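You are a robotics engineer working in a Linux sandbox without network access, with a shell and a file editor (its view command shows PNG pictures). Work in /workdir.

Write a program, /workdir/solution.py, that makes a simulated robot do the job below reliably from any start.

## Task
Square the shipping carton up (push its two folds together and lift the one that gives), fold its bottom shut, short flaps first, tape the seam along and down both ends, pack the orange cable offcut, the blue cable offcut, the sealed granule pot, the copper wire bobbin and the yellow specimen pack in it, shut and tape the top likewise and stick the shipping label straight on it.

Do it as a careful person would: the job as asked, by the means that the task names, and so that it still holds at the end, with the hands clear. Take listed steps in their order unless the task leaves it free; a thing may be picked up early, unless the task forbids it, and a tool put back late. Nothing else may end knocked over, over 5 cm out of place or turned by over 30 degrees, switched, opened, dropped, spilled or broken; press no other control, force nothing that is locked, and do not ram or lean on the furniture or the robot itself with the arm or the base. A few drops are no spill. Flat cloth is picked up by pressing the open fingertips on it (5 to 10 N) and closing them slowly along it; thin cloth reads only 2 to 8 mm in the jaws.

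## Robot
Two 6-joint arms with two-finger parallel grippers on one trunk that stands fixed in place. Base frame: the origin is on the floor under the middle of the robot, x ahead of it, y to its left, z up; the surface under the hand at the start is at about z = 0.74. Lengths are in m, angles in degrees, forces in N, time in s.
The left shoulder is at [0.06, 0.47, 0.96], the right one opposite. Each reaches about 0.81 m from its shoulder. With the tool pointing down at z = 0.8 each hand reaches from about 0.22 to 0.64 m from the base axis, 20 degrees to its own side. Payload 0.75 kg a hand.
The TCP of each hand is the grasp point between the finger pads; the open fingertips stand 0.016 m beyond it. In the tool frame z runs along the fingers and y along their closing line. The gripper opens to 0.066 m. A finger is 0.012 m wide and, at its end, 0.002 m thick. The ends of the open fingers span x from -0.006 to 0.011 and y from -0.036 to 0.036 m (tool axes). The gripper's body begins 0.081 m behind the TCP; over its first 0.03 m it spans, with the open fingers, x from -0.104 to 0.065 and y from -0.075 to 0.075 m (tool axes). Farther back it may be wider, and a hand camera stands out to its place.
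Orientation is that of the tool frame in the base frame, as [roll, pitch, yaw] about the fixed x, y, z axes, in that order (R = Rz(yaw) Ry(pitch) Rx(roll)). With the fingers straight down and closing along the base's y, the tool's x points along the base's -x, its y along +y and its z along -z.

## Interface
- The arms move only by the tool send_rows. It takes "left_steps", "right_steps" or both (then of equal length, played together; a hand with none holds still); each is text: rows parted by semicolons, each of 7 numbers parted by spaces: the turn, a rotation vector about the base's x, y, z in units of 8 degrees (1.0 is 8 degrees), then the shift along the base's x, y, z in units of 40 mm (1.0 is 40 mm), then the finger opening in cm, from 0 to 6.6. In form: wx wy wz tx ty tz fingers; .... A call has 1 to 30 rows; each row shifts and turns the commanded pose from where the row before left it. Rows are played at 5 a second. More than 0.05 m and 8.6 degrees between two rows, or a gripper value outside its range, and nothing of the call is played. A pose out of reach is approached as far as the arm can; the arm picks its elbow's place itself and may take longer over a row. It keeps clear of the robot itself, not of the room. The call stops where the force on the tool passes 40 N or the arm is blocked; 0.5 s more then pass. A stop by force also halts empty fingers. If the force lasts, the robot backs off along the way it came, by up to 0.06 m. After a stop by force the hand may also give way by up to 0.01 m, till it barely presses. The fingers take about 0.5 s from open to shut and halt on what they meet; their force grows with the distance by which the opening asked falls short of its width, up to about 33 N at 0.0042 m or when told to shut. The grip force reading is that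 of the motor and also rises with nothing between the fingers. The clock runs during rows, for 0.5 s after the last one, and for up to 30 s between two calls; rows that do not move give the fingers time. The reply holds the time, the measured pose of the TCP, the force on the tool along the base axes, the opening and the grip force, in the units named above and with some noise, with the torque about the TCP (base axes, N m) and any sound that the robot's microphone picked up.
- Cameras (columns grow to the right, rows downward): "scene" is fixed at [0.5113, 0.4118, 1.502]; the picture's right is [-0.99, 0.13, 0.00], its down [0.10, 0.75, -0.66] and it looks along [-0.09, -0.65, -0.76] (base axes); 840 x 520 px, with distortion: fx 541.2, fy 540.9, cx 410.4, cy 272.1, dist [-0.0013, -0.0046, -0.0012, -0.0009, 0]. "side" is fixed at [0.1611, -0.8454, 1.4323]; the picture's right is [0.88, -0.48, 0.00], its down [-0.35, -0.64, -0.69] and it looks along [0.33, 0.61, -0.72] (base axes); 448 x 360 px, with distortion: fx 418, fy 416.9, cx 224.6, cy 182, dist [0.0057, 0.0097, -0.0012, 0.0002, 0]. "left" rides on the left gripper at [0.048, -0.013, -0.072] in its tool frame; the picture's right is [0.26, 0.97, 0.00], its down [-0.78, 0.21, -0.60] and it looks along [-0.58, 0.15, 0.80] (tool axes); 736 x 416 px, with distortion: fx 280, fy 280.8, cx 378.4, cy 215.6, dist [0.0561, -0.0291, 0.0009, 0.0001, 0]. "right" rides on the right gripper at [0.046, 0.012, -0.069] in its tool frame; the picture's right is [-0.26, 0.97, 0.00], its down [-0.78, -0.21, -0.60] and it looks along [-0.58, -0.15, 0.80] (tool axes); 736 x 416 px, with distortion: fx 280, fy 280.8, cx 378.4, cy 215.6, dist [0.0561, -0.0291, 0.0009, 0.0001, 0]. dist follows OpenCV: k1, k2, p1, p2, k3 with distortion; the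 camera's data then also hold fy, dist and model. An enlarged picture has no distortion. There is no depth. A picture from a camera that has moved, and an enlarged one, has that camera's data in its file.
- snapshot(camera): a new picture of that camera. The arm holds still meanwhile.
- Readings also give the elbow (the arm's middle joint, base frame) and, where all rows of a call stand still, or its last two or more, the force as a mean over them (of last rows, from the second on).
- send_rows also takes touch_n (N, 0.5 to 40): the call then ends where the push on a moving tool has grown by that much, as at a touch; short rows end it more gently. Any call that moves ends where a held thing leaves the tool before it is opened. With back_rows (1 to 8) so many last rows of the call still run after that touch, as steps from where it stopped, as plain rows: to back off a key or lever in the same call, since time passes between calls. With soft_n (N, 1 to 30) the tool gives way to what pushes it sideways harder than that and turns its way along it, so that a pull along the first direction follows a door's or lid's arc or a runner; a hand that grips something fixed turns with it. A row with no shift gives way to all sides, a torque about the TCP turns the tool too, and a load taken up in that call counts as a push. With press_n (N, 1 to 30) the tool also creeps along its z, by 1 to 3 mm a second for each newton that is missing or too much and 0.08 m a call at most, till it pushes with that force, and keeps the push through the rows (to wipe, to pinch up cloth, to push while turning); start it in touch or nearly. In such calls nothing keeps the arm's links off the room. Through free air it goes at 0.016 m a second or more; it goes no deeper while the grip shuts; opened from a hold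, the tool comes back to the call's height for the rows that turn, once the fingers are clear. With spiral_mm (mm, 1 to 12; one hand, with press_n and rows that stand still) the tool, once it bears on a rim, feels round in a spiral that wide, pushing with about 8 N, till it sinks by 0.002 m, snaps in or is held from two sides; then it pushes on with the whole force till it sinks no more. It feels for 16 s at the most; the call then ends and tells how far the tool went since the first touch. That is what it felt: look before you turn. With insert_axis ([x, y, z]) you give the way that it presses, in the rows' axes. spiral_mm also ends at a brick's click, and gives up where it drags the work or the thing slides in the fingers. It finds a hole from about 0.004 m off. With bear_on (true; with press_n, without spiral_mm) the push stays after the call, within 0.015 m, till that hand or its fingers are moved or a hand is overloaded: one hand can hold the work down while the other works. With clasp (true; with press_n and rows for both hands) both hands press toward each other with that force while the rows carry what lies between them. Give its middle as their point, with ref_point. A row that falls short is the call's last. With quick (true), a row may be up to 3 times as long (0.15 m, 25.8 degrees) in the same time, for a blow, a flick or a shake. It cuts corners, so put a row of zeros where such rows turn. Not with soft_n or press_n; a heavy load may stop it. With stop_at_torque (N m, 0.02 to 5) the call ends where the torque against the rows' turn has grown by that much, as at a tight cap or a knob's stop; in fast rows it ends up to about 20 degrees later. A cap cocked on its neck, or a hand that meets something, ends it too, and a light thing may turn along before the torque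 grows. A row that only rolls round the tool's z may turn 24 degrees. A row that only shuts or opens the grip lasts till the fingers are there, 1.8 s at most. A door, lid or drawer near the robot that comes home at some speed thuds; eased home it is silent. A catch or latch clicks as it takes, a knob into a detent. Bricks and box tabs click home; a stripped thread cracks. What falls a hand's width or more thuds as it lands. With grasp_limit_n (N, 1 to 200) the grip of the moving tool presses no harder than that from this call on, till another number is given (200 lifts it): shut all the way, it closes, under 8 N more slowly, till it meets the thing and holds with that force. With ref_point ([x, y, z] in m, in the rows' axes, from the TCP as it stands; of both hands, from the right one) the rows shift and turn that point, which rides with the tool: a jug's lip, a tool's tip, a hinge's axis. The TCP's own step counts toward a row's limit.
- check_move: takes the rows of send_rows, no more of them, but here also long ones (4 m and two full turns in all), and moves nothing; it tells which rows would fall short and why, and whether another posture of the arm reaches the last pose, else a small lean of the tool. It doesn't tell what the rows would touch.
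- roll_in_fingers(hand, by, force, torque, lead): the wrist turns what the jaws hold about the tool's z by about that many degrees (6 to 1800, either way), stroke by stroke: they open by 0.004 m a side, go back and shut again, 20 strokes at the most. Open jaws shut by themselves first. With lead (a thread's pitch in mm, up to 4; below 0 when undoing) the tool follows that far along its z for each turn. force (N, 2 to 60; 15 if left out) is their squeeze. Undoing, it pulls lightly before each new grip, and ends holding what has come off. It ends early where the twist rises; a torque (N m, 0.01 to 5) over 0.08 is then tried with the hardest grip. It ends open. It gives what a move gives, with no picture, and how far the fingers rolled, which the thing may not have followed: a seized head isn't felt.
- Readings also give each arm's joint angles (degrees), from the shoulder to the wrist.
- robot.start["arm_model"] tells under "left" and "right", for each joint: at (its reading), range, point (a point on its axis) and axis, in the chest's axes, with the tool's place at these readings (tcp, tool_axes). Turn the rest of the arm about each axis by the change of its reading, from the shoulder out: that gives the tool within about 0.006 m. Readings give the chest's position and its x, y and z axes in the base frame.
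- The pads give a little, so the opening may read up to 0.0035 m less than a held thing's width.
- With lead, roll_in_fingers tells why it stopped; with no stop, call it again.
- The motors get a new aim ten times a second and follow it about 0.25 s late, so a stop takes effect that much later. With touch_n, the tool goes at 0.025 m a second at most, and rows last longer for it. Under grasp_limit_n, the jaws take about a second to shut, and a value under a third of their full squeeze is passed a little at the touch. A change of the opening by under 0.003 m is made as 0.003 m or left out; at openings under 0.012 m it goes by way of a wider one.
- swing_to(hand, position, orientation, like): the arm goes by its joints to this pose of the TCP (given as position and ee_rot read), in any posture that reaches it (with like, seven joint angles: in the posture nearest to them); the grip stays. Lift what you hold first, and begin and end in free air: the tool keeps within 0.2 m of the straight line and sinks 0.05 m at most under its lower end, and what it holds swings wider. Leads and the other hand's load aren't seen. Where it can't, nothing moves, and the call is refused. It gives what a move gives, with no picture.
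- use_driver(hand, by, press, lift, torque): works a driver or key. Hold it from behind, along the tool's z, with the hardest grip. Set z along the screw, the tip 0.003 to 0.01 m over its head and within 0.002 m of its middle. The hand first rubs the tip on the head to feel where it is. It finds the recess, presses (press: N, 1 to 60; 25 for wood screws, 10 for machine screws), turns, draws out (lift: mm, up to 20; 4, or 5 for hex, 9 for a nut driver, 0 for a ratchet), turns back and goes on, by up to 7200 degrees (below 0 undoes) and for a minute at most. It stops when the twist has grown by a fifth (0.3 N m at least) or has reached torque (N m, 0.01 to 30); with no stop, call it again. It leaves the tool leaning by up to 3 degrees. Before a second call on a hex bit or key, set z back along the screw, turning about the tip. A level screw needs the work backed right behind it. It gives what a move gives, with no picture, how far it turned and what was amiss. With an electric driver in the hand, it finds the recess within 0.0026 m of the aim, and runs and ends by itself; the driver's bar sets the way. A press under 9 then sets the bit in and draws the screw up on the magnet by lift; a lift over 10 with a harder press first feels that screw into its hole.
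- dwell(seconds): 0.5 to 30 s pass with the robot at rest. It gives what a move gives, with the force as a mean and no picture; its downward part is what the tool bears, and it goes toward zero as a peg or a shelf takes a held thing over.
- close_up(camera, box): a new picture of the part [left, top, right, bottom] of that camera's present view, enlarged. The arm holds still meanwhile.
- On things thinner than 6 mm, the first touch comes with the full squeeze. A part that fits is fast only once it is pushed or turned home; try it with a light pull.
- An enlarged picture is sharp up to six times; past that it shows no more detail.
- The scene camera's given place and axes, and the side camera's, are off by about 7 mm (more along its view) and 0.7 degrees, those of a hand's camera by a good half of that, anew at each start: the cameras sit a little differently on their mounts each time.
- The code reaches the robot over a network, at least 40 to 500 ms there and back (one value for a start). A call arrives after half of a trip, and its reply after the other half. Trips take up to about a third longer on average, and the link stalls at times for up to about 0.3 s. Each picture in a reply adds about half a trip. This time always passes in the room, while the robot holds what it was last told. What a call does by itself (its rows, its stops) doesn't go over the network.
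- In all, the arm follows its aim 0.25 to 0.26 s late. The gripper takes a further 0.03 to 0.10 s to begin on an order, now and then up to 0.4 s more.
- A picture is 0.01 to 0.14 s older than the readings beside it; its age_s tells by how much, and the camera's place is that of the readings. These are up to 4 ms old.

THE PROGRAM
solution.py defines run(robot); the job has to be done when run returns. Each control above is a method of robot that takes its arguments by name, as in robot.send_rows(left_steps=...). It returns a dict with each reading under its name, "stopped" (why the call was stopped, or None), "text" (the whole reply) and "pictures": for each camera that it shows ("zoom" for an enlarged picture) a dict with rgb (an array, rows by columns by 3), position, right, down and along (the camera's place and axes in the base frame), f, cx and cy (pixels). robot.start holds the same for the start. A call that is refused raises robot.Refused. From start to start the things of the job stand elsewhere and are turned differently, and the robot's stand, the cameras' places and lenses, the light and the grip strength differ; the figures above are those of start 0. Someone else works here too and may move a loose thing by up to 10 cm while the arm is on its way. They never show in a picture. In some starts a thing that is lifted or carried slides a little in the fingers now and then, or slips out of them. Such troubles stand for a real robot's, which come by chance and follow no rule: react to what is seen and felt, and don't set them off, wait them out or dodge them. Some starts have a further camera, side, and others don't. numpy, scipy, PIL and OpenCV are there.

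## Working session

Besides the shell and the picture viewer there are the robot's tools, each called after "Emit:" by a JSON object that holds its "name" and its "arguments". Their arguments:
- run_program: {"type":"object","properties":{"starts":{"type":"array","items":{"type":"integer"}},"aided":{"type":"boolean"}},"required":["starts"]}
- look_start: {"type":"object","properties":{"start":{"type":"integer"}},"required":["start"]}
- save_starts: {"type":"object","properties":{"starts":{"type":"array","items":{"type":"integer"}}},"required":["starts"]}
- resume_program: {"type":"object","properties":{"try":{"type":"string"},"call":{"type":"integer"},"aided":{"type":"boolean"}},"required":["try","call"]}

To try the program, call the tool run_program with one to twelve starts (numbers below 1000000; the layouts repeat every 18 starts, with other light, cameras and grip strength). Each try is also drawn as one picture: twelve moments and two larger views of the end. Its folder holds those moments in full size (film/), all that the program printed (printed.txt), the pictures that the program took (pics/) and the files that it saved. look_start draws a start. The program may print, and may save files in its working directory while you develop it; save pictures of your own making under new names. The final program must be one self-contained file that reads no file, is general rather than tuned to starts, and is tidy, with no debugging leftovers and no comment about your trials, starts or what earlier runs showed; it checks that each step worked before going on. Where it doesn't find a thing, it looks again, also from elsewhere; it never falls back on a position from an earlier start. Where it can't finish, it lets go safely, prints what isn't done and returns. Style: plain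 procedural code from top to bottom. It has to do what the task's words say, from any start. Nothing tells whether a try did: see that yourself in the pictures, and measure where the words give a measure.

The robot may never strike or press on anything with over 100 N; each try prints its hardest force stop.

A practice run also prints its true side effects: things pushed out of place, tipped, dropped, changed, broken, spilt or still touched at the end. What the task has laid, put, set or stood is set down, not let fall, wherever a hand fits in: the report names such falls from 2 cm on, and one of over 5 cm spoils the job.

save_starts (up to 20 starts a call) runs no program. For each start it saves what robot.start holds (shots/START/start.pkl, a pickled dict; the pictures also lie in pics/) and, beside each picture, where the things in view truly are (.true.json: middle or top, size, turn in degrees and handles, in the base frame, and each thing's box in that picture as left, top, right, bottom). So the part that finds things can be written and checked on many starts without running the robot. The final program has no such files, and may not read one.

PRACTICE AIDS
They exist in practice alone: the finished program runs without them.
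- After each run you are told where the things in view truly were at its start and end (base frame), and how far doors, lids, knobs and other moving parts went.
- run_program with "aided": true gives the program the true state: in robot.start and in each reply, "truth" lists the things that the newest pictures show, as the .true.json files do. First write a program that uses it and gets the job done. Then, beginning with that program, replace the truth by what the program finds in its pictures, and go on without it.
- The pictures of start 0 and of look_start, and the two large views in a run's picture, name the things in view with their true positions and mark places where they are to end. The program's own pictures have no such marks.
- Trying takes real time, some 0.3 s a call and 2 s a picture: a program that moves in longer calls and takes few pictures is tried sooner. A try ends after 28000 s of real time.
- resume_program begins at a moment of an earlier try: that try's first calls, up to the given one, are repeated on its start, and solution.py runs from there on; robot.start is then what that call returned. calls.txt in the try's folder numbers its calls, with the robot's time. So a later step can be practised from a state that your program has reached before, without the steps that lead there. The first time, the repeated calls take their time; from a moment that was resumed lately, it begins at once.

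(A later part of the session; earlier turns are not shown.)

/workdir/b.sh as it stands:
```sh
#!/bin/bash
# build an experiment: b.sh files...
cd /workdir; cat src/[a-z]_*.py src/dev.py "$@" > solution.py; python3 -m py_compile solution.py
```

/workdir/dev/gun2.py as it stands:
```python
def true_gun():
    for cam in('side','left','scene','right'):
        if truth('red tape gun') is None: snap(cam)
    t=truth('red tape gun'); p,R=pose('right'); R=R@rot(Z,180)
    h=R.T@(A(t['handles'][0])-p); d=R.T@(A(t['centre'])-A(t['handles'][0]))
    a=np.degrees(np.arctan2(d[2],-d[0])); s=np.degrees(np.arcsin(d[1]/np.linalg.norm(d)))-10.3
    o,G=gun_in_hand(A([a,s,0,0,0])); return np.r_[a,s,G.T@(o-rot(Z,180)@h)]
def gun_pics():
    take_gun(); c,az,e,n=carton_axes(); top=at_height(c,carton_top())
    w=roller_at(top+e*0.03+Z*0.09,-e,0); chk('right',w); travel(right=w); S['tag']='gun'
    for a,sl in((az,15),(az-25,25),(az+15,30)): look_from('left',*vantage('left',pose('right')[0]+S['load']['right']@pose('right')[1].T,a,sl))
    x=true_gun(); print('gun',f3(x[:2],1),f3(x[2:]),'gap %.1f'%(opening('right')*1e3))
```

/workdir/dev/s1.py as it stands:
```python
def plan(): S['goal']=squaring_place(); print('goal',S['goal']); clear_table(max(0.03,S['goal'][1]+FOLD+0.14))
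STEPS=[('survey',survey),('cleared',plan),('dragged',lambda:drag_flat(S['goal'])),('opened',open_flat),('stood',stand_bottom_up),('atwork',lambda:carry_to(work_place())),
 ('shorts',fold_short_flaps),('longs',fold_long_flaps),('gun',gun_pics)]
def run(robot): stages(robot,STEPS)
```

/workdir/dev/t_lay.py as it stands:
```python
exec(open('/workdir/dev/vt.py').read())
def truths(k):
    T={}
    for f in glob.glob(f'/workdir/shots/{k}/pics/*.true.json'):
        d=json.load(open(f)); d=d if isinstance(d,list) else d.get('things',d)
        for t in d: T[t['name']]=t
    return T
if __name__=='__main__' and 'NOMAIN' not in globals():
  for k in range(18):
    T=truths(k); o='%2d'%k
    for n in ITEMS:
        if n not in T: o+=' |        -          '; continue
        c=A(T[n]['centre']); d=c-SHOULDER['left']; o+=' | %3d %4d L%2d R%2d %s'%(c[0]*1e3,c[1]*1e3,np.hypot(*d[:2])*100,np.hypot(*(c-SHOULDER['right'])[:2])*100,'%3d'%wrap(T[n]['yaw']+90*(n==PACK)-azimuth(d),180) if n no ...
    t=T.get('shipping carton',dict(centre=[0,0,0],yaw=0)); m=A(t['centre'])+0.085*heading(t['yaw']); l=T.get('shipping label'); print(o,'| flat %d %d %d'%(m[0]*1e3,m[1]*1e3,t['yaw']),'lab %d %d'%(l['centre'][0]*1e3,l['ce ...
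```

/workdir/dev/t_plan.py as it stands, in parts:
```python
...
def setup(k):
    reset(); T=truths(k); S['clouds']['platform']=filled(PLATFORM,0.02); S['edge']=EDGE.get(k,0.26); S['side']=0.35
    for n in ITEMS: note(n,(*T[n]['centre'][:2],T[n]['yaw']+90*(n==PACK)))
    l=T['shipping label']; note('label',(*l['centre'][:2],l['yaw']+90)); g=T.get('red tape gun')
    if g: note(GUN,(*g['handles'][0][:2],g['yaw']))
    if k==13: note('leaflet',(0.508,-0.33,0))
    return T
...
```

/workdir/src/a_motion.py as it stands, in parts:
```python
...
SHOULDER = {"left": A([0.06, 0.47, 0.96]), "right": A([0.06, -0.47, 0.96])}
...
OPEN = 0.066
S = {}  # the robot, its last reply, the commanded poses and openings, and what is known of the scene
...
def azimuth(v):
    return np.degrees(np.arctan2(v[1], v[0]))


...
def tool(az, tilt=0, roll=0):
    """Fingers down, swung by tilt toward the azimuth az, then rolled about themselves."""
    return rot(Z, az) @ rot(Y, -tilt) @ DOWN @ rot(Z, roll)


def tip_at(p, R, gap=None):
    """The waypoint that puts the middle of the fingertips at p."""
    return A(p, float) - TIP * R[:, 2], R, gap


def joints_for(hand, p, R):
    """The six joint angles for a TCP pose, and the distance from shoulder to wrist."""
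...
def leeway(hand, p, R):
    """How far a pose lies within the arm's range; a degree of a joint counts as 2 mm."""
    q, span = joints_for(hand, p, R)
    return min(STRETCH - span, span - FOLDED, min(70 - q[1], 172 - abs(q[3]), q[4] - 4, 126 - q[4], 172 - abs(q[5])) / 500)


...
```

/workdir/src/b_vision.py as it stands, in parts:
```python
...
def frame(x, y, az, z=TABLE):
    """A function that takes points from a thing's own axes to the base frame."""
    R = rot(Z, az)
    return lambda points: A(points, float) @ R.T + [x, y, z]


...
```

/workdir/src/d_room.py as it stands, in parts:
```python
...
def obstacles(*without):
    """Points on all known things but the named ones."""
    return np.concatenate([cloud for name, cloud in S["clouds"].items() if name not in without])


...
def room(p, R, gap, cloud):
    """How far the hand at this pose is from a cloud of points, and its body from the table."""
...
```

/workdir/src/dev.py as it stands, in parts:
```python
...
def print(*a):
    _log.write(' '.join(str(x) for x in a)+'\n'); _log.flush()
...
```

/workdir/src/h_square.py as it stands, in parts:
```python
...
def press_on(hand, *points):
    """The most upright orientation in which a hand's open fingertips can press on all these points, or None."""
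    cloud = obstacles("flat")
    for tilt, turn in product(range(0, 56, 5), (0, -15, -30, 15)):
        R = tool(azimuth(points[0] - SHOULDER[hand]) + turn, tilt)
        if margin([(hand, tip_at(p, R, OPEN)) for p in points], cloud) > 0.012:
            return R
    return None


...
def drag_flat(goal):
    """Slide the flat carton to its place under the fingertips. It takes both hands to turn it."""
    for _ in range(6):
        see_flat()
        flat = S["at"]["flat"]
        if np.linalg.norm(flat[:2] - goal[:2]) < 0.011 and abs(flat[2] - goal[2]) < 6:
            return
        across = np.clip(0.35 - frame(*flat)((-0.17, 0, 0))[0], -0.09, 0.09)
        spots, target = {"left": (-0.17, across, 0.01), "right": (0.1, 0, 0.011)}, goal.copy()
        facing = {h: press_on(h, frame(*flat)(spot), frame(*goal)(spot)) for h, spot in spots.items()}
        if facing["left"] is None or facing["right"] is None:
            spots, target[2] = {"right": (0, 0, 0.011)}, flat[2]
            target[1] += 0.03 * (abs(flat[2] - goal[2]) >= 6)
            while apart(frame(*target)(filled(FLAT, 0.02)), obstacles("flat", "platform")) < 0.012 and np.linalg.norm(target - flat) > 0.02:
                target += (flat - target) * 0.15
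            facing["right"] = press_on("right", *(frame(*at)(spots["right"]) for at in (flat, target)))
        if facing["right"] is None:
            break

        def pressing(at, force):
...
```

```bash
cd /workdir; cat src/c_things.py src/f_items.py
```

```text
# ---------------------------------------------------------------- calibration

ERROR_SPREAD = A([0.5, 0.5, 0.5, 2, 2, 2, 0.004, 0.004, 0.004, 0.002, 0.002, 0.006, 0.35, 0.35, 0.35])
FINGER_CORNERS = A([[0.0075, -0.033, 0.017], [0.0075, 0.033, 0.017]])


def flat_shape(x):
    place = frame(*x[:3])
    panels = ((-0.2025, -0.0375, 0.1325, 0.0075, 0.0135), (-0.0325, 0.2025, 0.1365, 0.0135, 0.0135), (0.0375, 0.2025, 0.132, 0.003, 0.008),
              (-0.2025, 0.0325, 0.1345, 0.002, 0.002), (-0.2055, 0.2055, 0.049, 0.005, 0.012))
    return [("card", [place([(a, -t, za), (a, t, za), (b, t, zb), (b, -t, zb)]) for a, b, t, za, zb in panels])]


def finger_corners(views):
    """Where the corners of the open fingertips lie in a hand's pictures; they are what stays dark in all of them."""
    bright, (p, R) = np.max([view["bright"] for view in views], 0), views[0]["read"]
    found = []
    for corner in FINGER_CORNERS:
        at, beyond = project(views[0], p + A([corner, corner + A([1, -20 * corner[1], 1]) / 1000]) @ R.T, np.zeros(15))
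        left, top = np.int32(at) - 50
        patch = bright[top:top + 100, left:left + 100]
        _, labels, stats, _ = cv2.connectedComponentsWithStats(np.uint8(patch < np.percentile(patch, [5, 70]).mean()))
        pixels = np.argwhere(labels == 1 + np.argmax(stats[1:, 4]))[:, ::-1] + [left, top]
        found.append(pixels[np.argmax(pixels @ (beyond - at))])
    return A(found)


def finger_mask(views):
    """The pixels that a hand's open fingers hide."""
    dark = np.uint8(np.sort([view["bright"] for view in views], 0)[-2] < 0.5)
    return np.float32(cv2.dilate(cv2.morphologyEx(dark, cv2.MORPH_OPEN, np.ones((3, 3))), np.ones((9, 9))))


def calibrate(views, flat):
    """Find the errors of both arms and cameras, and the flat carton's pose, from pictures of it."""
    first = {h: next(view for view in views if view["camera"] == h) for h in HANDS}
    corners = {h: finger_corners([view for view in views if view["camera"] == h]) for h in HANDS}

    def errors(x):
        return {"left": x[3:18], "right": x[18:]}

    def corner_misses(x):
        on_hand = {h: np.r_[np.zeros(9), errors(x)[h][9:]] for h in HANDS}
        return np.ravel([project(first[h], first[h]["read"][0] + FINGER_CORNERS @ first[h]["read"][1].T, on_hand[h]) - corners[h] for h in HANDS]) / 2

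    x, sd, agree = fit(views, flat_shape, np.r_[flat, np.zeros(30)], np.r_[0.05, 0.05, 10, ERROR_SPREAD, ERROR_SPREAD],
                      (45, 35, 25, 18, 12, 8, 5, 3), errors, corner_misses)
    return x[:3], errors(x), agree


# ---------------------------------------------------------------- finding things

ORANGE, BLUE, POT, BOBBIN, PACK = "orange cable offcut", "blue cable offcut", "sealed granule pot", "copper wire bobbin", "yellow specimen pack"
# colour, length, width, height
ITEMS = {ORANGE: ("orange", 0.15, 0.028, 0.028), BLUE: ("blue", 0.15, 0.024, 0.024), POT: ("red", 0.044, 0.044, 0.04),
         BOBBIN: ("copper", 0.048, 0.048, 0.036), PACK: ("yellow", 0.084, 0.042, 0.028)}
TAGS = {BOBBIN: (0.0305, 0.0127), PACK: (0.07, 0.027)}  # the white tags on their tops
LABEL = (0.114, 0.076, TABLE + 0.075)
FEEDER = block((-0.026, 0.084), (-0.059, 0.059), (0, 0.075))
# the tape gun's own axes: from the middle of its handle, x toward the nose, y toward the roll, z along the roll's axis
GUN = "tape gun"
GUN_HEIGHT = TABLE + 0.029
HANDLE = block((-0.058, 0.07), (-0.0105, 0.0105), (-0.013, 0.013))
HUB = drum(0.0365, (0.027,), (0.13, 0.0265))
ROLL = drum(0.0535, (-0.025, 0.025), (0.13, 0.0265))
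NOSE = block((0.17, 0.25), (-0.05, 0.02), (-0.029, 0.029))
ROLLER, ROLLER_RADIUS = A([0.234, -0.0335, 0]), 0.012


def plan_grid(x, y, z, cell):
    return np.mgrid[x[0]:x[1]:cell, y[0]:y[1]:cell, z:z + 1][..., 0].transpose(1, 2, 0)


def spread_out(views, grid, image):
    """The median over the views of an image of each, laid on the points of a grid; NaN where none sees it."""
    layers = []
    for view in views:
        pixels, (place, axes) = project(view, grid), placed(view)
        seen = in_sight(view, pixels) & ((grid - place) @ axes[:, 2] > 0.04) & (place[2] - grid[..., 2] > 0.4 * np.linalg.norm(grid - place, axis=2))
        layers.append(np.ma.masked_array(sample(np.float32(image(view)), pixels), ~seen))
    return np.float32(np.ma.median(np.ma.stack(layers), 0).filled(np.nan))


def votes_for(views, colour, grid):
    """For each point of a grid: 1 where the views show the colour, -1 where they show another, 0 where none can tell."""
    return np.nan_to_num(2 * spread_out(views, grid, lambda view: likeness(view, colour)) - 1)


def best_place(votes, grid, pattern, azimuths):
    """Where a pattern of weighted rectangles (x from, x to, y from, y to, weight; later ones cover earlier ones) gathers most votes."""
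    cell, best = grid[1, 0, 0] - grid[0, 0, 0], (-9,)
    half = int(np.abs(A(pattern)[:, :4]).max() * 1.42 / cell) + 1
    offsets = np.mgrid[-half:half + 1, -half:half + 1].transpose(1, 2, 0) * cell
    for az in azimuths:
        x, y = (offsets @ rot(Z, az)[:2, :2]).transpose(2, 0, 1)
        owner = np.max([(k + 1) * ((x >= a) & (x <= b) & (y >= c) & (y <= d)) for k, (a, b, c, d, _) in enumerate(pattern)], 0)
        kernel = (np.r_[0, A(pattern)[:, 4]] / np.maximum(1, np.bincount(owner.ravel(), minlength=len(pattern) + 1)))[owner]
        scores = cv2.filter2D(votes, -1, np.float32(kernel), borderType=cv2.BORDER_CONSTANT)
        at = np.unravel_index(np.argmax(scores), scores.shape)
        best = max(best, (scores[at], *grid[at][:2], az))
    return A(best[1:]), best[0]


def patch(length, width, rim):
    return [(-length / 2 - rim, length / 2 + rim, -width / 2 - rim, width / 2 + rim, -0.3), (-length / 2, length / 2, -width / 2, width / 2, 0.7)]


def refine(views, shape, rough, least=12, share=0.5):
    """Fit a shape's place on the table from a rough one; None unless most of its outline agrees."""
    x, _, agree = fit(views, shape, rough, (0.015, 0.015, 10), (14, 8, 5, 3))
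    return x if agree[:, 0].sum() >= max(least, share * agree[:, 1].sum()) else None


def find_flat(views):
    grid = plan_grid((0.1, 0.68), (-0.7, 0.2), TABLE + 0.008, 0.006)
    rough, score = best_place(votes_for(views, "card", grid), grid, patch(0.41, 0.27, 0.03), range(-135, -44, 3))
    return rough if score > 0.3 else None


def item_corners(name):
    _, length, width, height = ITEMS[name]
    if "cable" in name:
        return drum(width / 2, (-length / 2, length / 2))[:, ::-1] + Z * height / 2
    return drum(width / 2, (0, height)) if length == width else block((-length / 2, length / 2), (-width / 2, width / 2), (0, height))


def item_shape(name):
    colour, _, _, height = ITEMS[name]
    parts = [(colour, drum(0.022, (0.03, 0.04)) if name == POT else item_corners(name))] * (name != BOBBIN)
    if name in TAGS:
        parts.append(("white", block(*A(TAGS[name])[:, None] * [-0.5, 0.5], (height,))))
    return lambda x: [(colour, [frame(*x)(corners)]) for colour, corners in parts]


def find_item(views, name, x_range, y_range):
    """An item's x, y and azimuth, or None."""
    colour, length, width, height = ITEMS[name]
    grid = plan_grid(x_range, y_range, TABLE + height * (0.5 if "cable" in name else 1), 0.003)
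    if name in TAGS:
        votes, (length, width) = tag_votes(views, name, grid), TAGS[name]
    else:
        votes = cv2.morphologyEx(votes_for(views, colour, grid), cv2.MORPH_CLOSE, np.ones((9, 9) if name == POT else (1, 1)))
    if "label" in S["at"]:
        votes[(np.abs((grid - at_height(S["at"]["label"], 0)) @ rot(Z, S["at"]["label"][2]) - X * 0.015)[..., :2] < (0.075, 0.062)).all(2)] = -1
    for _ in range(4):
        rough, score = best_place(votes, grid, patch(length, width, 0.012), range(-90, 90, 180 if name == POT else 6))
        place = refine(views, item_shape(name), rough, least=8, share=0.7 if name == BOBBIN else 0.55) if score > 0.15 else None
        if place is not None:
            return place
        votes[np.linalg.norm(grid[..., :2] - rough[:2], axis=2) < 0.025] = -1
    return None


def tag_votes(views, name, grid):
    """Votes for white, where the item's own colour lies near and no other item's right beside it."""
    votes = np.nan_to_num(np.clip(spread_out(views, grid, lambda view: 2 * above_table(view) - 1), -1, 1), nan=-0.5)
    own = np.max([votes_for([view], ITEMS[name][0], grid) for view in views], 0)
    other = np.max([votes_for(views, colour, grid) for colour in {"red", "yellow", "card"} - {ITEMS[name][0], name == PACK and "card"}], 0)
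    return np.where((cv2.dilate(own, np.ones((25, 25))) > 0.3) & (cv2.dilate(other, np.ones((7, 7))) < 0.3), votes, np.float32(-1))


def above_table(view):
    """How much whiter than the table each pixel is."""
    return view["white"] - np.median(view["white"][(view["bright"] > 0.55) & (view["strength"] < 0.08)])


def label_shape(x):
    length, width, height = LABEL
    return [("white", [frame(*x, height)(block((-length / 2, length / 2), (-width / 2, width / 2), (0,)))]),
            ("dull", [frame(*x)(FEEDER)])]


def find_label(views):
    """The middle of the label on its feeder, and the azimuth from its free end to its far end."""
    grid = plan_grid((0.3, 0.75), (-0.25, 0.35), LABEL[2], 0.003)
    votes = np.nan_to_num(np.clip(spread_out(views, grid, lambda view: view["white"] + 0.5), -1, 1))
    rough, score = best_place(votes, grid, [(-0.024, 0.082, -0.057, 0.057, -0.5), (-0.055, 0.057, -0.038, 0.038, 0.5)], range(-45, 46, 3))
    return refine(views, label_shape, rough) if score > 0.3 else None


def gun_shape(x):
    place = frame(*x, GUN_HEIGHT)
    return [("red", [place(HANDLE)]), ("red", [place(HUB)])]


def find_gun(views):
    grid = plan_grid((0.15, 0.8), (-0.9, -0.3), TABLE + 0.048, 0.004)
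    pattern = [(-0.07, 0.08, -0.03, 0.03, -0.2), (-0.058, 0.07, -0.011, 0.011, 0.4), (0.1, 0.16, -0.004, 0.056, 0.4)]
    rough, score = best_place(votes_for(views, "red", grid), grid, pattern, range(-60, 61, 3))
    return refine(views, gun_shape, rough) if score > 0.3 else None


def filled(corners, cell=0.012):
    """Points all over an upright convex thing, from its corners."""
    hull = np.float32(corners[cv2.convexHull(np.float32(corners[:, :2]), returnPoints=False)[:, 0], :2])
    low, high = corners.min(0), corners.max(0)
    rim = np.concatenate([np.linspace(a, b, int(np.linalg.norm(b - a) / cell) + 1, endpoint=False) for a, b in zip(hull, np.roll(hull, -1, 0))])
    inner = [p for p in plan_grid((low[0], high[0]), (low[1], high[1]), 0, cell).reshape(-1, 3)[:, :2] if cv2.pointPolygonTest(hull, tuple(p), False) > 0]
    sides = [np.c_[rim, np.full(len(rim), z)] for z in np.linspace(high[2], low[2], int((high[2] - low[2]) / cell) + 1, endpoint=False)]
    return np.concatenate([*sides, np.c_[np.reshape(inner, (-1, 2)), np.full(len(inner), high[2])]])


def find_table(views):
    """The x of the table's near edge, the y of its left edge, and the leaflet's foot (x, y, azimuth) or None."""
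    grid = plan_grid((0.15, 0.72), (-0.8, 0.62), TABLE, 0.004)
    level = spread_out(views, grid, above_table)
    warm = spread_out(views, grid, lambda view: np.log((view["rgb"][..., 0] + 0.04) / (view["rgb"][..., 1] + 0.04)))
    bare = (np.abs(level) < 0.7) & (np.abs(warm - np.nanmedian(warm[40:90])) < 0.03)
    rows, columns = bare[:, 25:260].mean(1), bare[40:].mean(0)
    near = grid[max(k for k in range(45) if k < 5 or rows[k - 3:k].max() < 0.15), 0, 0]
    left = grid[0, min(k for k in range(250, len(columns)) if k > len(columns) - 4 or columns[k:k + 3].max() < 0.15), 1]
    paper = np.float32(np.where(bare, -1, np.nan_to_num(warm) > 0.025))
    leaflet, score = best_place(paper[75:, 25:240], grid[75:, 25:240], [(-0.025, 0, -0.2, 0.2, -0.5), (0.001, 0.05, -0.2, 0.2, 0.5)], range(-21, 22, 3))
    return near, left, leaflet if score > 0.55 else None


# ---------------------------------------------------------------- moving the items

TIPS_ABOVE_FOOT = {ORANGE: 0.003, BLUE: 0.003, POT: 0.018, BOBBIN: 0.012, PACK: 0.009}


def item_gap(name):
    return min(OPEN, ITEMS[name][2] + 0.016)


def hold_on(name, place, R, floor=TABLE):
    """The TCP pose that holds an item at its place with this orientation."""
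    tips = TIPS_ABOVE_FOOT[name] + item_gap(name) / 2 * abs(R[2, 1]) + 0.008 * abs(R[2, 0])
    middle = at_height(place, floor + max(tips + 0.008, ITEMS[name][3] / 2))
    return tip_at(middle + R[:, 2] * (floor + tips - middle[2]) / R[2, 2], R)[:2]


def usable(hand, name, p, R, cloud):
    return reaches(hand, p, R) and reaches(hand, p - 0.07 * R[:, 2], R) and room(p, R, item_gap(name), cloud) > 0.005


def holds(hand, name, place, cloud, steepest=40):
    """The orientations in which a hand can take an item at a place, the most upright first."""
    _, length, width, _ = ITEMS[name]
    out = azimuth(at_height(place, 0) - SHOULDER[hand])
    azimuths = out + np.arange(0, 360, 20) if length == width else (place[2], place[2] + 180)
    leans = (0, -10, 10, -20, 20) if "cable" in name else (0, -8, 8) if name == PACK else (0,)
    ways = sorted(product(azimuths, range(-steepest, steepest + 1, 10), leans), key=lambda w: abs(w[1]) + 1.5 * abs(w[2]) + abs(wrap(w[0] - out)) / 20)
    for az, tilt, lean in ways:
        R = rot(heading(az), lean) @ tool(az, tilt)
        if usable(hand, name, *hold_on(name, place, R), cloud):
            yield R


def plan_move(hand, name, spots, floor, steepest):
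    """An orientation to take an item in, and the first of the spots (x, y, azimuth) where it can be set down from that hold."""
    place, cloud = S["at"][name], obstacles(name)
    for R in islice(holds(hand, name, place, cloud, steepest), 30):
        for spot in spots():
            if usable(hand, name, *hold_on(name, spot, rot(Z, spot[2] - place[2]) @ R, floor), cloud):
                return R, spot
    return None, None


def has(hand, name):
    return abs(opening(hand) - ITEMS[name][2] + 0.002) < 0.008


def let_go(hand, gap=OPEN):
    """Open the fingers and draw them back."""
    S["load"].pop(hand, None)
    grip(hand, gap)
    move(hand, shifted(hand, -0.05 * S["aim"][hand][1][:, 2] + 0.02 * Z), step=0.02)


def take(hand, name, R):
    """Grip an item and lift it a little; true if it is in the fingers."""
    p = hold_on(name, S["at"][name], R)[0]
    above = p - 0.045 * R[:, 2]
    if travel(**{hand: (above, R, item_gap(name))}):
        return False
    settle(**{hand: (above, R)})
    touch(hand, p - above, 12)
    if pose(hand)[0][2] < p[2] + 0.008:
        grip(hand, 0)
        if has(hand, name) and not move(hand, shifted(hand, Z * 0.03), step=0.012) and has(hand, name):
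            S["load"][hand] = (S["clouds"].pop(name) - p) @ R
            return True
    let_go(hand, item_gap(name))
    return False


def set_down(hand, name, spot, R, floor):
    """Carry the item that the hand holds to a spot and set it down there; true if it got there."""
    p = hold_on(name, spot, R, floor)[0]
    if not travel(**{hand: (p + Z * 0.03, R)}) and has(hand, name):
        settle(**{hand: (p + Z * 0.03, R)})
        touch(hand, -Z * 0.033, 12)
    there = has(hand, name) and np.linalg.norm(pose(hand)[0] - p) < 0.018
    if has(hand, name) and not there:
        touch(hand, -Z * 0.25, 12)
    let_go(hand, item_gap(name))
    note(name, spot, floor)
    return there


def move_item(hand, name, spots, floor=TABLE, steepest=40):
    """Move an item to one of the spots, looking at it before each try. False if this hand finds no way to."""
    for _ in range(7):
        R, spot = plan_move(hand, name, spots, floor, steepest)
        if R is None:
            return False
        was = S["at"][name]
        eye = raised(hand, at_height(was, TABLE + 0.02) - 0.13 * R[:, 2] + 0.04 * R[:, 0], R, 0.89)
        if not seek(name, [look_from(hand, *eye)], was):
            search(name)
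        now = S["at"][name]
        now[2] = was[2] if name in (POT, BOBBIN) else was[2] + wrap(now[2] - was[2], 180)
        if np.linalg.norm((now - was) * [1, 1, 0.001]) < 0.012 and take(hand, name, rot(Z, now[2] - was[2]) @ R):
            if set_down(hand, name, spot, rot(Z, spot[2] - was[2]) @ R, floor):
                return True
            search(name)
    raise Failed("the %s could not be moved" % name)


def free_spots(name, wanted, y_range, also=lambda spot: True):
    """A function that lists the free places on the table for an item, nearest to the wanted one first."""
    def spots():
        tree, az = cKDTree(obstacles(name)[:, :2]), S["at"][name][2]
        grid = plan_grid((S["edge"] + 0.03, 0.6), y_range, 0, 0.02).reshape(-1, 3)[:, :2]
        found, foot = 0, filled(item_corners(name) * [1, 1, 0], 0.02)
        for x, y in grid[np.argsort(np.linalg.norm(grid - wanted, axis=1))]:
            for turn in (0, 30, -30, 60, -60, 90, -90, 120, -120, 150, -150, 180):
                points = frame(x, y, az + turn)(foot)[:, :2]
                inside = (points.min(0) > (S["edge"] + 0.025, y_range[0])).all() and points[:, 1].max() < y_range[1]
                if inside and tree.query(points)[0].min() > 0.032 and also((x, y, az + turn)):
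                    yield A([x, y, az + turn])
                    found += 1
            if found > 60:
                return
    return spots


def hand_over(name, giver, taker, steepest, y_from):
    """Put an item where both hands reach it."""
    cloud = obstacles(name)
    spots = free_spots(name, (0.3, 0), (y_from, 0.2), lambda spot: any(R is not None for R in holds(taker, name, spot, cloud, steepest)))
    if not move_item(giver, name, spots):
        raise Failed("the %s is out of reach" % name)
    travel(**{giver: REST[giver]})


def on_table():
    return [name for name in ITEMS if name not in S["packed"]]


def check_items():
    """See whether the items still lie where they did."""
    views = [look_from("left", (0.27, y, 1.12), tool(0)) for y in (0.1, 0.24)]
    for name in [name for name in on_table() if not seek(name, views, S["at"][name])]:
        if not seek(name, [look_from("left", *vantage("left", around(S["at"][name], 0.1), slope=65))], S["at"][name]):
            search(name)


def clear_table(y_from):
    """Put the items that lie to the right of y_from, where the carton will be handled, farther left."""
    for _ in range(4):
        check_items()
        in_the_way = sorted((name for name in on_table() if S["clouds"][name][:, 1].min() < y_from), key=lambda name: -S["at"][name][1])
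        if not in_the_way:
            return
        for name in in_the_way:
            if not move_item("left", name, free_spots(name, (0.38, 0.3), (y_from + 0.02, S["side"] - 0.03))):
                travel(left=REST["left"])
                hand_over(name, "right", "left", 40, -0.1)
    raise Failed("there is no room for the carton")
```

```bash
cd /workdir; cat dev/t_plan.py dev/vt.py dev/e28.py dev/gun1.py dev/t_box.py dev/tr.py; ls runs | tail -12
```

```text
NOMAIN=1; exec(open('/workdir/dev/t_lay.py').read())
EDGE={0:.262,1:.21,7:.302,9:.206,10:.178,13:.182}
def setup(k):
    reset(); T=truths(k); S['clouds']['platform']=filled(PLATFORM,0.02); S['edge']=EDGE.get(k,0.26); S['side']=0.35
    for n in ITEMS: note(n,(*T[n]['centre'][:2],T[n]['yaw']+90*(n==PACK)))
    l=T['shipping label']; note('label',(*l['centre'][:2],l['yaw']+90)); g=T.get('red tape gun')
    if g: note(GUN,(*g['handles'][0][:2],g['yaw']))
    if k==13: note('leaflet',(0.508,-0.33,0))
    return T
if 'NOPLAN' not in globals():
  for k in map(int,sys.argv[1:]):
    T=setup(k); t=time.time(); flat=squaring_place(); cloud=obstacles(*ITEMS); point=at_height(tube_of(flat),LYING_CLASP); w=work_place()
    poses=[*at_folds(flat,0.015,TABLE+0.02).items(),*clasp_on(point,flat[2],90,90,0.025).items(),*clasp_on(at_height(point,FLIP_HEIGHT),flat[2],90,180).items(),*clasp_on(at_height(w,0.876)+heading(w[2]+90)*0.04,w[2],58,180,0.03).items(),*clasp_on(at_height(w,0.95)+heading(w[2]+90)*0.04,w[2],58,180).items()]
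    print(k,flat,'gun',S['at'].get(GUN),'lee',' '.join('%d'%(leeway(h,p,R)*1e3) for h,(p,R,_) in poses),'| room',' '.join('%d'%(room(*p,cloud)*1e3) for h,p in poses),'%.1fs'%(time.time()-t))
  for h,(p,R,_) in poses: print(h,joints_for(h,p,R))
# offline test bench for the vision code
import sys,pickle,glob,os,json,time; sys.path.insert(0,'/workdir')
import lib
for _f in sorted(glob.glob('/workdir/src/[a-y]_*.py')): exec(compile(open(_f).read(),_f,'exec'))
np.set_printoptions(precision=2,suppress=True,linewidth=200)
def reset(): S.clear(); S.update(error={h:np.zeros(15) for h in HANDS},grey={},fingers={},eye={},at={},clouds={},load={},packed=[])
def img(v): return np.clip(v['rgb']*160,0,255).astype(np.uint8)[:,:,::-1].copy()
def draw(v,shape,im=None,col=(0,255,0)):
    im=img(v) if im is None else im
    for colour,parts in shape:
        c=project(v,np.concatenate(parts)); i,j,t,p,n=outline(v,c,[len(q) for q in parts],2.5)
        for q in p: cv2.circle(im,tuple(np.int32(q*16)),16,col,-1,cv2.LINE_AA,4)
    return im
def topview(v,x0,x1,y0,y1,z,res):
    g=np.stack(np.meshgrid(np.arange(y1,y0,-res),np.arange(x1,x0,-res)),-1)[...,::-1]; P=np.concatenate([g,np.full(g.shape[:2]+(1,),z)],-1)
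    return cv2.remap(img(v),np.float32(project(v,P)),None,cv2.INTER_CUBIC)
def load44(s):
    reset(); d=f'/workdir/runs/044_start{s}'; T=[t for t in pickle.load(open(d+'/truth.pkl','rb')) if t['name']=='shipping carton'][0]; V=[]
    for f,(h,r,cam,sl) in zip([f for f in sorted(glob.glob(d+'/pics/*[t].png')) if '/000' not in f],pickle.load(open(d+'/rec.pkl','rb'))):
        S['reply']=r; V.append(view_of(h,lib.loadpic(f)))
    return V,T
def loadrun(d,tags=None):
    """views of a run, with the calibration they had (or the last one)"""
    reset(); d=glob.glob('/workdir/runs/'+d+'*')[0]; L=pickle.load(open(d+'/looks.pkl','rb')); V=[]
    fs=sorted([f for f in glob.glob(d+'/pics/*.png') if '/000' not in f and 'zoom' not in f],key=lambda s:int(os.path.basename(s).split('_')[0]))
    js=[(f,json.load(open(f[:-4]+'.json'))['position']) for f in fs]
    for l in L:
        k=[i for i,(f,p) in enumerate(js) if f.endswith(l['camera']+'.png') and np.abs(A(p)-l['at']).max()<2e-4]
        if not k: continue
        f=js.pop(k[0])[0]; S['reply']=l['reply']; S['grey'].update(l['grey']); S['error']=l['error']
        if tags and not any(t in l['tag'] for t in tags): continue
        v=view_of(l['camera'],lib.loadpic(f)); v.update(tag=l['tag'],truth={t['name']:t for t in l['reply'].get('truth',[])},extra=l['extra'],file=f,reply=l['reply']); V.append(v)
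    for h in HANDS:
        s=[v['bright'] for v in V if v['camera']==h and v['tag']=='survey']
        if s and 'finger_mask' in globals(): S['fingers'][h]=finger_mask([v for v in V if v['camera']==h and v['tag']=='survey'])
    return V
def run(robot):
    init(robot); snap('side')
    c,a=box(); top=at_height(c,0.929); e=heading(a); n=heading(a+90); tr=-e; P=lambda s,h:top+e*s+Z*h
    def roll(tag,s,h,phi,step=0.004,pic=None,**k):
        w=gunpose(P(s,h)+S.get('off',0),tr,phi); why=move('right',w,step=step,turn=2,hold=1,**k); print(tag,s,h,phi); where()
        if pic: zoomat(pic,P(0.0,-0.02),0.12)
    roll('tilt',0.15,-0.04,72)
    roll('wall',0.125,-0.04,74,step=0.002)
    roll('up',0.125,0.025,74); roll('clear',0.135,0.05,55); roll('over',0.115,0.05,0); mark('over')
    S['gun']=gunrel(); S['off']=S['off']*Z
    roll('land',0.112,-0.025,0); roll('top',0.04,-0.025,0,pic='side'); snap('left')
    move('left',shifted('left',Z*0.07),shifted('left',Z*0.10+n*0.16)); mark('half')
    roll('top2',-0.04,-0.025,0); roll('top3',-0.118,-0.025,-5,pic='side'); roll('lift',-0.125,0.03,-10); roll('turn',-0.145,0.02,-80); mark('turned')
    w=tip_at(P(-0.01,0.05),tool(-90,48),0); chk('left',w); fly(left=(w[0]+n*0.06,*w[1:])); move('left',w); move('left',tip_at(P(-0.01,-0.032),w[1]),step=0.005); show('hold','left'); snap('side'); S['gun']=gunrel(); mark('end')
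    roll('down',-0.145,-0.015,-82); roll('wall',-0.12,-0.015,-84,step=0.002); roll('wall',-0.12,-0.06,-84); snap('scene'); mark('walled')
    roll('tip',-0.13,-0.06,-35); roll('away',-0.18,0.0,-35); roll('away',-0.18,0.08,-20); snap('scene'); zoomat('scene',P(-0.1,-0.02),0.1)
ROLLER=A([0.235,-0.0335,0])
def gunrel(quiet=False):
    for cam in('side','right','scene'):
        if truth('red tape gun') is None: snap(cam)
    t=truth('red tape gun'); p,R=pose('right'); R=R@rot(Z,180)
    h=R.T@(A(t['handles'][0])-p); d=R.T@(A(t['centre'])-A(t['handles'][0]))
    a=np.degrees(np.arctan2(d[2],-d[0])); s=np.degrees(np.arcsin(d[1]/np.linalg.norm(d)))-10.3
    G=rot(Y,a)@DOWN@rot(Z,s)
    if not quiet: print('   G a=%.1f side=%.1f h'%(a,s),f3(h))
    return rot(Z,180)@h,rot(Z,180)@G
def gunpose(P,trav,phi):
    h,G=S['gun']
    u=-Z*cos(phi)+trav*sin(phi); v=-trav*cos(phi)-Z*sin(phi)
    R=np.stack([u,v,np.cross(u,v)],1)@G.T
    return (A(P)-R@(h+G@ROLLER),R)
def pickgun(hc,yaw,a=25,du=0.052):
    u=heading(yaw); R=tool(yaw,a,180); g=hc+u*du-Z*0.008; chk('right',(g,R))
    fly(right=(g-R[:,2]*0.08,R,0.05)); snap('right'); move('right',(g+Z*0.012,R),step=0.01); settle('right',g+Z*0.012); touch('right',-Z*0.04); show('table','right'); move('right',shifted('right',Z*0.012),step=0.004)
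    grip('right',0,hold=4)
    move('right',shifted('right',Z*0.10,tool(yaw,35,180)),step=0.005,turn=1); move('right',shifted('right',Z*0.1),step=0.01,hold=2); show('up','right')
def where(top=0.929):
    h,G=gunrel(True); p,R=pose('right'); r=p+R@(h+G@ROLLER); c,a=box(); d=r-at_height(c,top); u=R@G[:,0]; w=R@G[:,2]
    print('      roller s=%.0f n=%.0f h=%.0f phi=%.0f lean=%.0f skew=%.0f a=%.0f | box'%(d@heading(a)*1e3,d@heading(a+90)*1e3,d[2]*1e3,np.degrees(np.arctan2(-u@heading(a),-u[2])),np.degrees(np.arcsin(w[2])),np.degrees(np.arcsin(w@heading(a))),np.degrees(np.arctan2(G[2,0],G[0,0]))),f3(c[:2]),'%.0f'%a,'| e',f3((p-S['aim']['right'][0])@rot(Z,a)),'F',f3(A(S['reply']['right_contact_force'])@rot(Z,a),1),'M',f3(A(S['reply']['right_moment'])@rot(Z,a),100),'gap %.1f'%(opening('right')*1e3))
exec(open('/workdir/dev/vt.py').read())
def true_box(v,stance):
    T=v['truth']; t=T.get('shipping carton'); W=[x['now'] if 'back' not in n else 180-x['now'] for n,x in T.items() if n.endswith('wall')]
    if not t or not W: return None
    c=A(t['centre'])+heading(t['yaw']+W[0])*HALF_WIDTH*(1 if stance=='bottom up' else 0); return A([c[0],c[1],t['yaw'],W[0]-90])
def fitted(v,shape,im=None):
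    im=img(v) if im is None else im
    for colour,parts in shape:
        c=project(v,np.concatenate(parts)); sz=[len(q) for q in parts]; p=outline(v,c,sz,2.5)[3]
        for q in p: cv2.circle(im,tuple(np.int32(q*16)),20,(0,0,255),-1,cv2.LINE_AA,4)
        i,j,t,e,n,_=match(v,c,sz,colour,3); ok=np.abs(((c[i]*(1-t)+c[j]*t-e)*n).sum(1))<2
        for q in (c[i]*(1-t)+c[j]*t)[ok]: cv2.circle(im,tuple(np.int32(q*16)),22,(0,255,0),-1,cv2.LINE_AA,4)
    return im
if 'NOMAIN' not in globals():
    V=loadrun(sys.argv[1]); V=[v for v in V if v['tag']=='see_carton']; k=int(sys.argv[2]); stance=sys.argv[3]; W=V[k:k+2]
    x=best_fit(W,lambda x:[('card',carton_parts(x,stance))],W[0]['extra']['box'],[0.03,0.03,10,6]+[8]*4); print(len(V),x*[1e3,1e3,1,1,1,1,1,1],S['agreement'],[true_box(v,stance) for v in W])
    cv2.imwrite('/tmp/m.png',np.hstack([fitted(v,[('card',carton_parts(x,stance))])[:330,130:620] for v in W]))
# track a thing's truth through the looks of a run
import sys,pickle,glob
L=pickle.load(open(glob.glob('/workdir/runs/'+sys.argv[1]+'*')[0]+'/looks.pkl','rb'))
for name in sys.argv[2:]:
    last=None; o=name+': '
    for l in L:
        for t in l['reply'].get('truth',[]):
            if t['name'].startswith(name):
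                k=(*[round(x*1e3) for x in t['centre']],round(t['yaw']))
                if last is None or max(abs(a-b) for a,b in zip(k,last))>2: o+='[%d %s] %s '%(l['reply']['time_s'],l['tag'],k); last=k
    print(o)
045_start27
045_start28
045_start31
046_start14
047_start18
047_start21
047_start31
048_start18
048_start21
048_start31
049_start18
049_start31
```

```bash
cd /workdir; cat > /tmp/v2.py <<'E'
NOPLAN=1; exec(open('/workdir/dev/t_plan.py').read())
setup(13)
print({k:v for k,v in S['at'].items()})
for flat in((0.355,-0.307,-122),(0.324,-0.36,-84)):
    ps=[frame(*f)((-0.17,np.clip(0.35-frame(*flat)((-0.17,0,0))[0],-0.09,0.09),0.01)) for f in(flat,(0.33,flat[1],-90))]
    print(ps)
    cloud=obstacles('flat')
    for tilt in range(0,70,10):
        o=''
        for turn in (0,-15,-30,15):
            R=tool(azimuth(ps[0]-SHOULDER['left'])+turn,tilt)
            o+=' | '+' '.join('%d/%d'%(leeway('left',*tip_at(p,R)[:2])*1e3,room(*tip_at(p,R,OPEN),cloud)*1e3) for p in ps)
        print(tilt,o,joints_for('left',*tip_at(ps[0],tool(azimuth(ps[0]-SHOULDER['left']),tilt))[:2]))
E
python3 /tmp/v2.py
```

```text
{'orange cable offcut': array([  0.28,  -0.05, 163.  ]), 'blue cable offcut': array([ 0.27,  0.02, -3.  ]), 'sealed granule pot': array([  0.34,   0.08, -93.  ]), 'copper wire bobbin': array([  0.37,   0.16, 124.  ]), 'yellow specimen pack': array([  0.52,   0.17, 216.  ]), 'label': array([  0.48,   0.01, -15.  ]), 'leaflet': array([ 0.51, -0.33,  0.  ])}
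[array([ 0.37, -0.12,  0.75]), array([ 0.24, -0.14,  0.75])]
0  | -63/21 -35/3 | -63/21 -35/1 | -63/17 -35/0 | -63/22 -35/3 (array([-62.18,  78.18,  11.43,  -0.  ,  90.39,   0.  ]), np.float64(0.6616299448773639))
10  | -26/18 1/-2 | -27/12 2/-2 | -31/13 0/0 | -27/18 -1/-2 (array([-62.18,  78.45,  11.43,   0.  ,  80.12,  -0.  ]), np.float64(0.6241541827502254))
20  | 8/11 24/-7 | 6/10 25/-6 | -1/8 23/-3 | 6/13 21/-12 (array([-62.18,  65.66,  39.17,   0.  ,  55.18,  -0.  ]), np.float64(0.5878770755083086))
30  | 24/8 35/-14 | 22/6 36/-15 | 16/2 33/-3 | 22/7 31/-22 (array([-62.18,  57.61,  58.84,   0.  ,  33.55,  -0.  ]), np.float64(0.5542410987993303))
40  | 21/1 20/-23 | 29/-5 12/-18 | 23/-5 32/-3 | 29/1 35/-29 (array([-62.18,  54.03,  71.14,  -0.  ,  14.83,   0.  ]), np.float64(0.5248684802355871))
50  | -16/-4 18/-23 | 22/-7 8/-19 | 24/-16 30/-4 | 22/-5 35/-27 (array([ -62.18,   53.2 ,   79.48, -180.  ,    2.68,  180.  ]), np.float64(0.5014715435553703))
60  | -16/-12 27/-42 | 28/-15 -1/-23 | 21/-20 34/-16 | 28/-17 31/-36 (array([ -62.18,   54.62,   84.64, -180.  ,   19.26,  180.  ]), np.float64(0.4856677745777364))
[array([ 0.35, -0.19,  0.75]), array([ 0.37, -0.19,  0.75])]
0  | -119/65 -132/63 | -119/71 -132/63 | -119/73 -132/70 | -119/66 -132/59 (array([-66.18,  78.22,  11.43,   0.  ,  90.35,   0.  ]), np.float64(0.7174934050576882))
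10  | -82/54 -95/54 | -83/54 -96/54 | -87/54 -101/54 | -83/53 -96/54 (array([-66.18,  78.47,  11.43,  -0.  ,  80.1 ,   0.  ]), np.float64(0.6800191683213479))
20  | -45/37 -59/37 | -48/37 -62/38 | -56/38 -71/37 | -48/38 -61/37 (array([-66.18,  79.33,  11.43,   0.  ,  69.24,  -0.  ]), np.float64(0.6437385050240183))
30  | -21/22 -25/24 | -21/22 -30/23 | -28/22 -43/23 | -21/23 -28/24 (array([-66.18,  80.86,  11.43,   0.  ,  57.72,   0.  ]), np.float64(0.6100619945631217))
40  | 6/10 -3/10 | 2/9 -11/9 | -15/8 -25/11 | 2/9 -8/11 (array([-66.18,  66.76,  44.42,  -0.  ,  28.81,   0.  ]), np.float64(0.580549856483213))
50  | 10/-4 7/-4 | 10/-5 2/-4 | -1/-4 -16/-2 | 10/2 4/0 (array([-66.18,  63.18,  57.62,  -0.  ,   9.2 ,   0.  ]), np.float64(0.5568252813994777))
60  | -16/-19 2/-19 | 10/-17 4/-18 | 0/-18 -10/-18 | 10/-9 5/-12 (array([ -66.18,   63.09,   64.96, -180.  ,    8.04,  180.  ]), np.float64(0.5404112313609095))
```

```bash
cd /workdir; python3 - <<'E'
s=open('src/h_square.py').read()
old=s[s.index("        across = np.clip(0.35"):s.index("            spots, target[2] =")]
new='''        for across in sorted(np.arange(-0.09, 0.1, 0.03), key=lambda t: abs(frame(*(flat + goal) / 2)((-0.18, t, 0))[0] - 0.33)):
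            spots, target = {"left": (-0.18, across, 0.01), "right": (0.1, 0, 0.011)}, goal.copy()
            facing = {h: press_on(h, frame(*flat)(spot), frame(*goal)(spot)) for h, spot in spots.items()}
            if all(R is not None for R in facing.values()):
                break
        else:
'''
s=s.replace(old,new).replace("for p in points], cloud) > 0.012","for p in points], cloud) > 0.01")
open('src/h_square.py','w').write(s)
E
sed -n 38,75p src/h_square.py; ./b.sh dev/gun2.py dev/s1.py
```

```text
    flat_rim = filled(FLAT, 0.03)
    leaning = A([(-FOLD - k * lean, t, k) for t in np.linspace(-0.137, 0.137, 10) for k in np.arange(0, 0.13, 0.02) for lean in (0, 0.5, 1)])
    return max(map(A, product(np.arange(0.32, 0.43, 0.015), np.arange(-0.36, -0.14, 0.02), (-96, -90, -84))), key=worth)


def press_on(hand, *points):
    """The most upright orientation in which a hand's open fingertips can press on all these points, or None."""
    cloud = obstacles("flat")
    for tilt, turn in product(range(0, 56, 5), (0, -15, -30, 15)):
        R = tool(azimuth(points[0] - SHOULDER[hand]) + turn, tilt)
        if margin([(hand, tip_at(p, R, OPEN)) for p in points], cloud) > 0.01:
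            return R
    return None


def give(hand, p):
    """How far a hand's command has to lie below a surface at p for each newton of push."""
    return 0.005 * np.linalg.norm((p - SHOULDER[hand])[:2]) ** 2


def drag_flat(goal):
    """Slide the flat carton to its place under the fingertips. It takes both hands to turn it."""
    for _ in range(6):
        see_flat()
        flat = S["at"]["flat"]
        if np.linalg.norm(flat[:2] - goal[:2]) < 0.011 and abs(flat[2] - goal[2]) < 6:
            return
        for across in sorted(np.arange(-0.09, 0.1, 0.03), key=lambda t: abs(frame(*(flat + goal) / 2)((-0.18, t, 0))[0] - 0.33)):
            spots, target = {"left": (-0.18, across, 0.01), "right": (0.1, 0, 0.011)}, goal.copy()
            facing = {h: press_on(h, frame(*flat)(spot), frame(*goal)(spot)) for h, spot in spots.items()}
            if all(R is not None for R in facing.values()):
                break
        else:
            spots, target[2] = {"right": (0, 0, 0.011)}, flat[2]
            target[1] += 0.03 * (abs(flat[2] - goal[2]) >= 6)
            while apart(frame(*target)(filled(FLAT, 0.02)), obstacles("flat", "platform")) < 0.012 and np.linalg.norm(target - flat) > 0.02:
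                target += (flat - target) * 0.15
```

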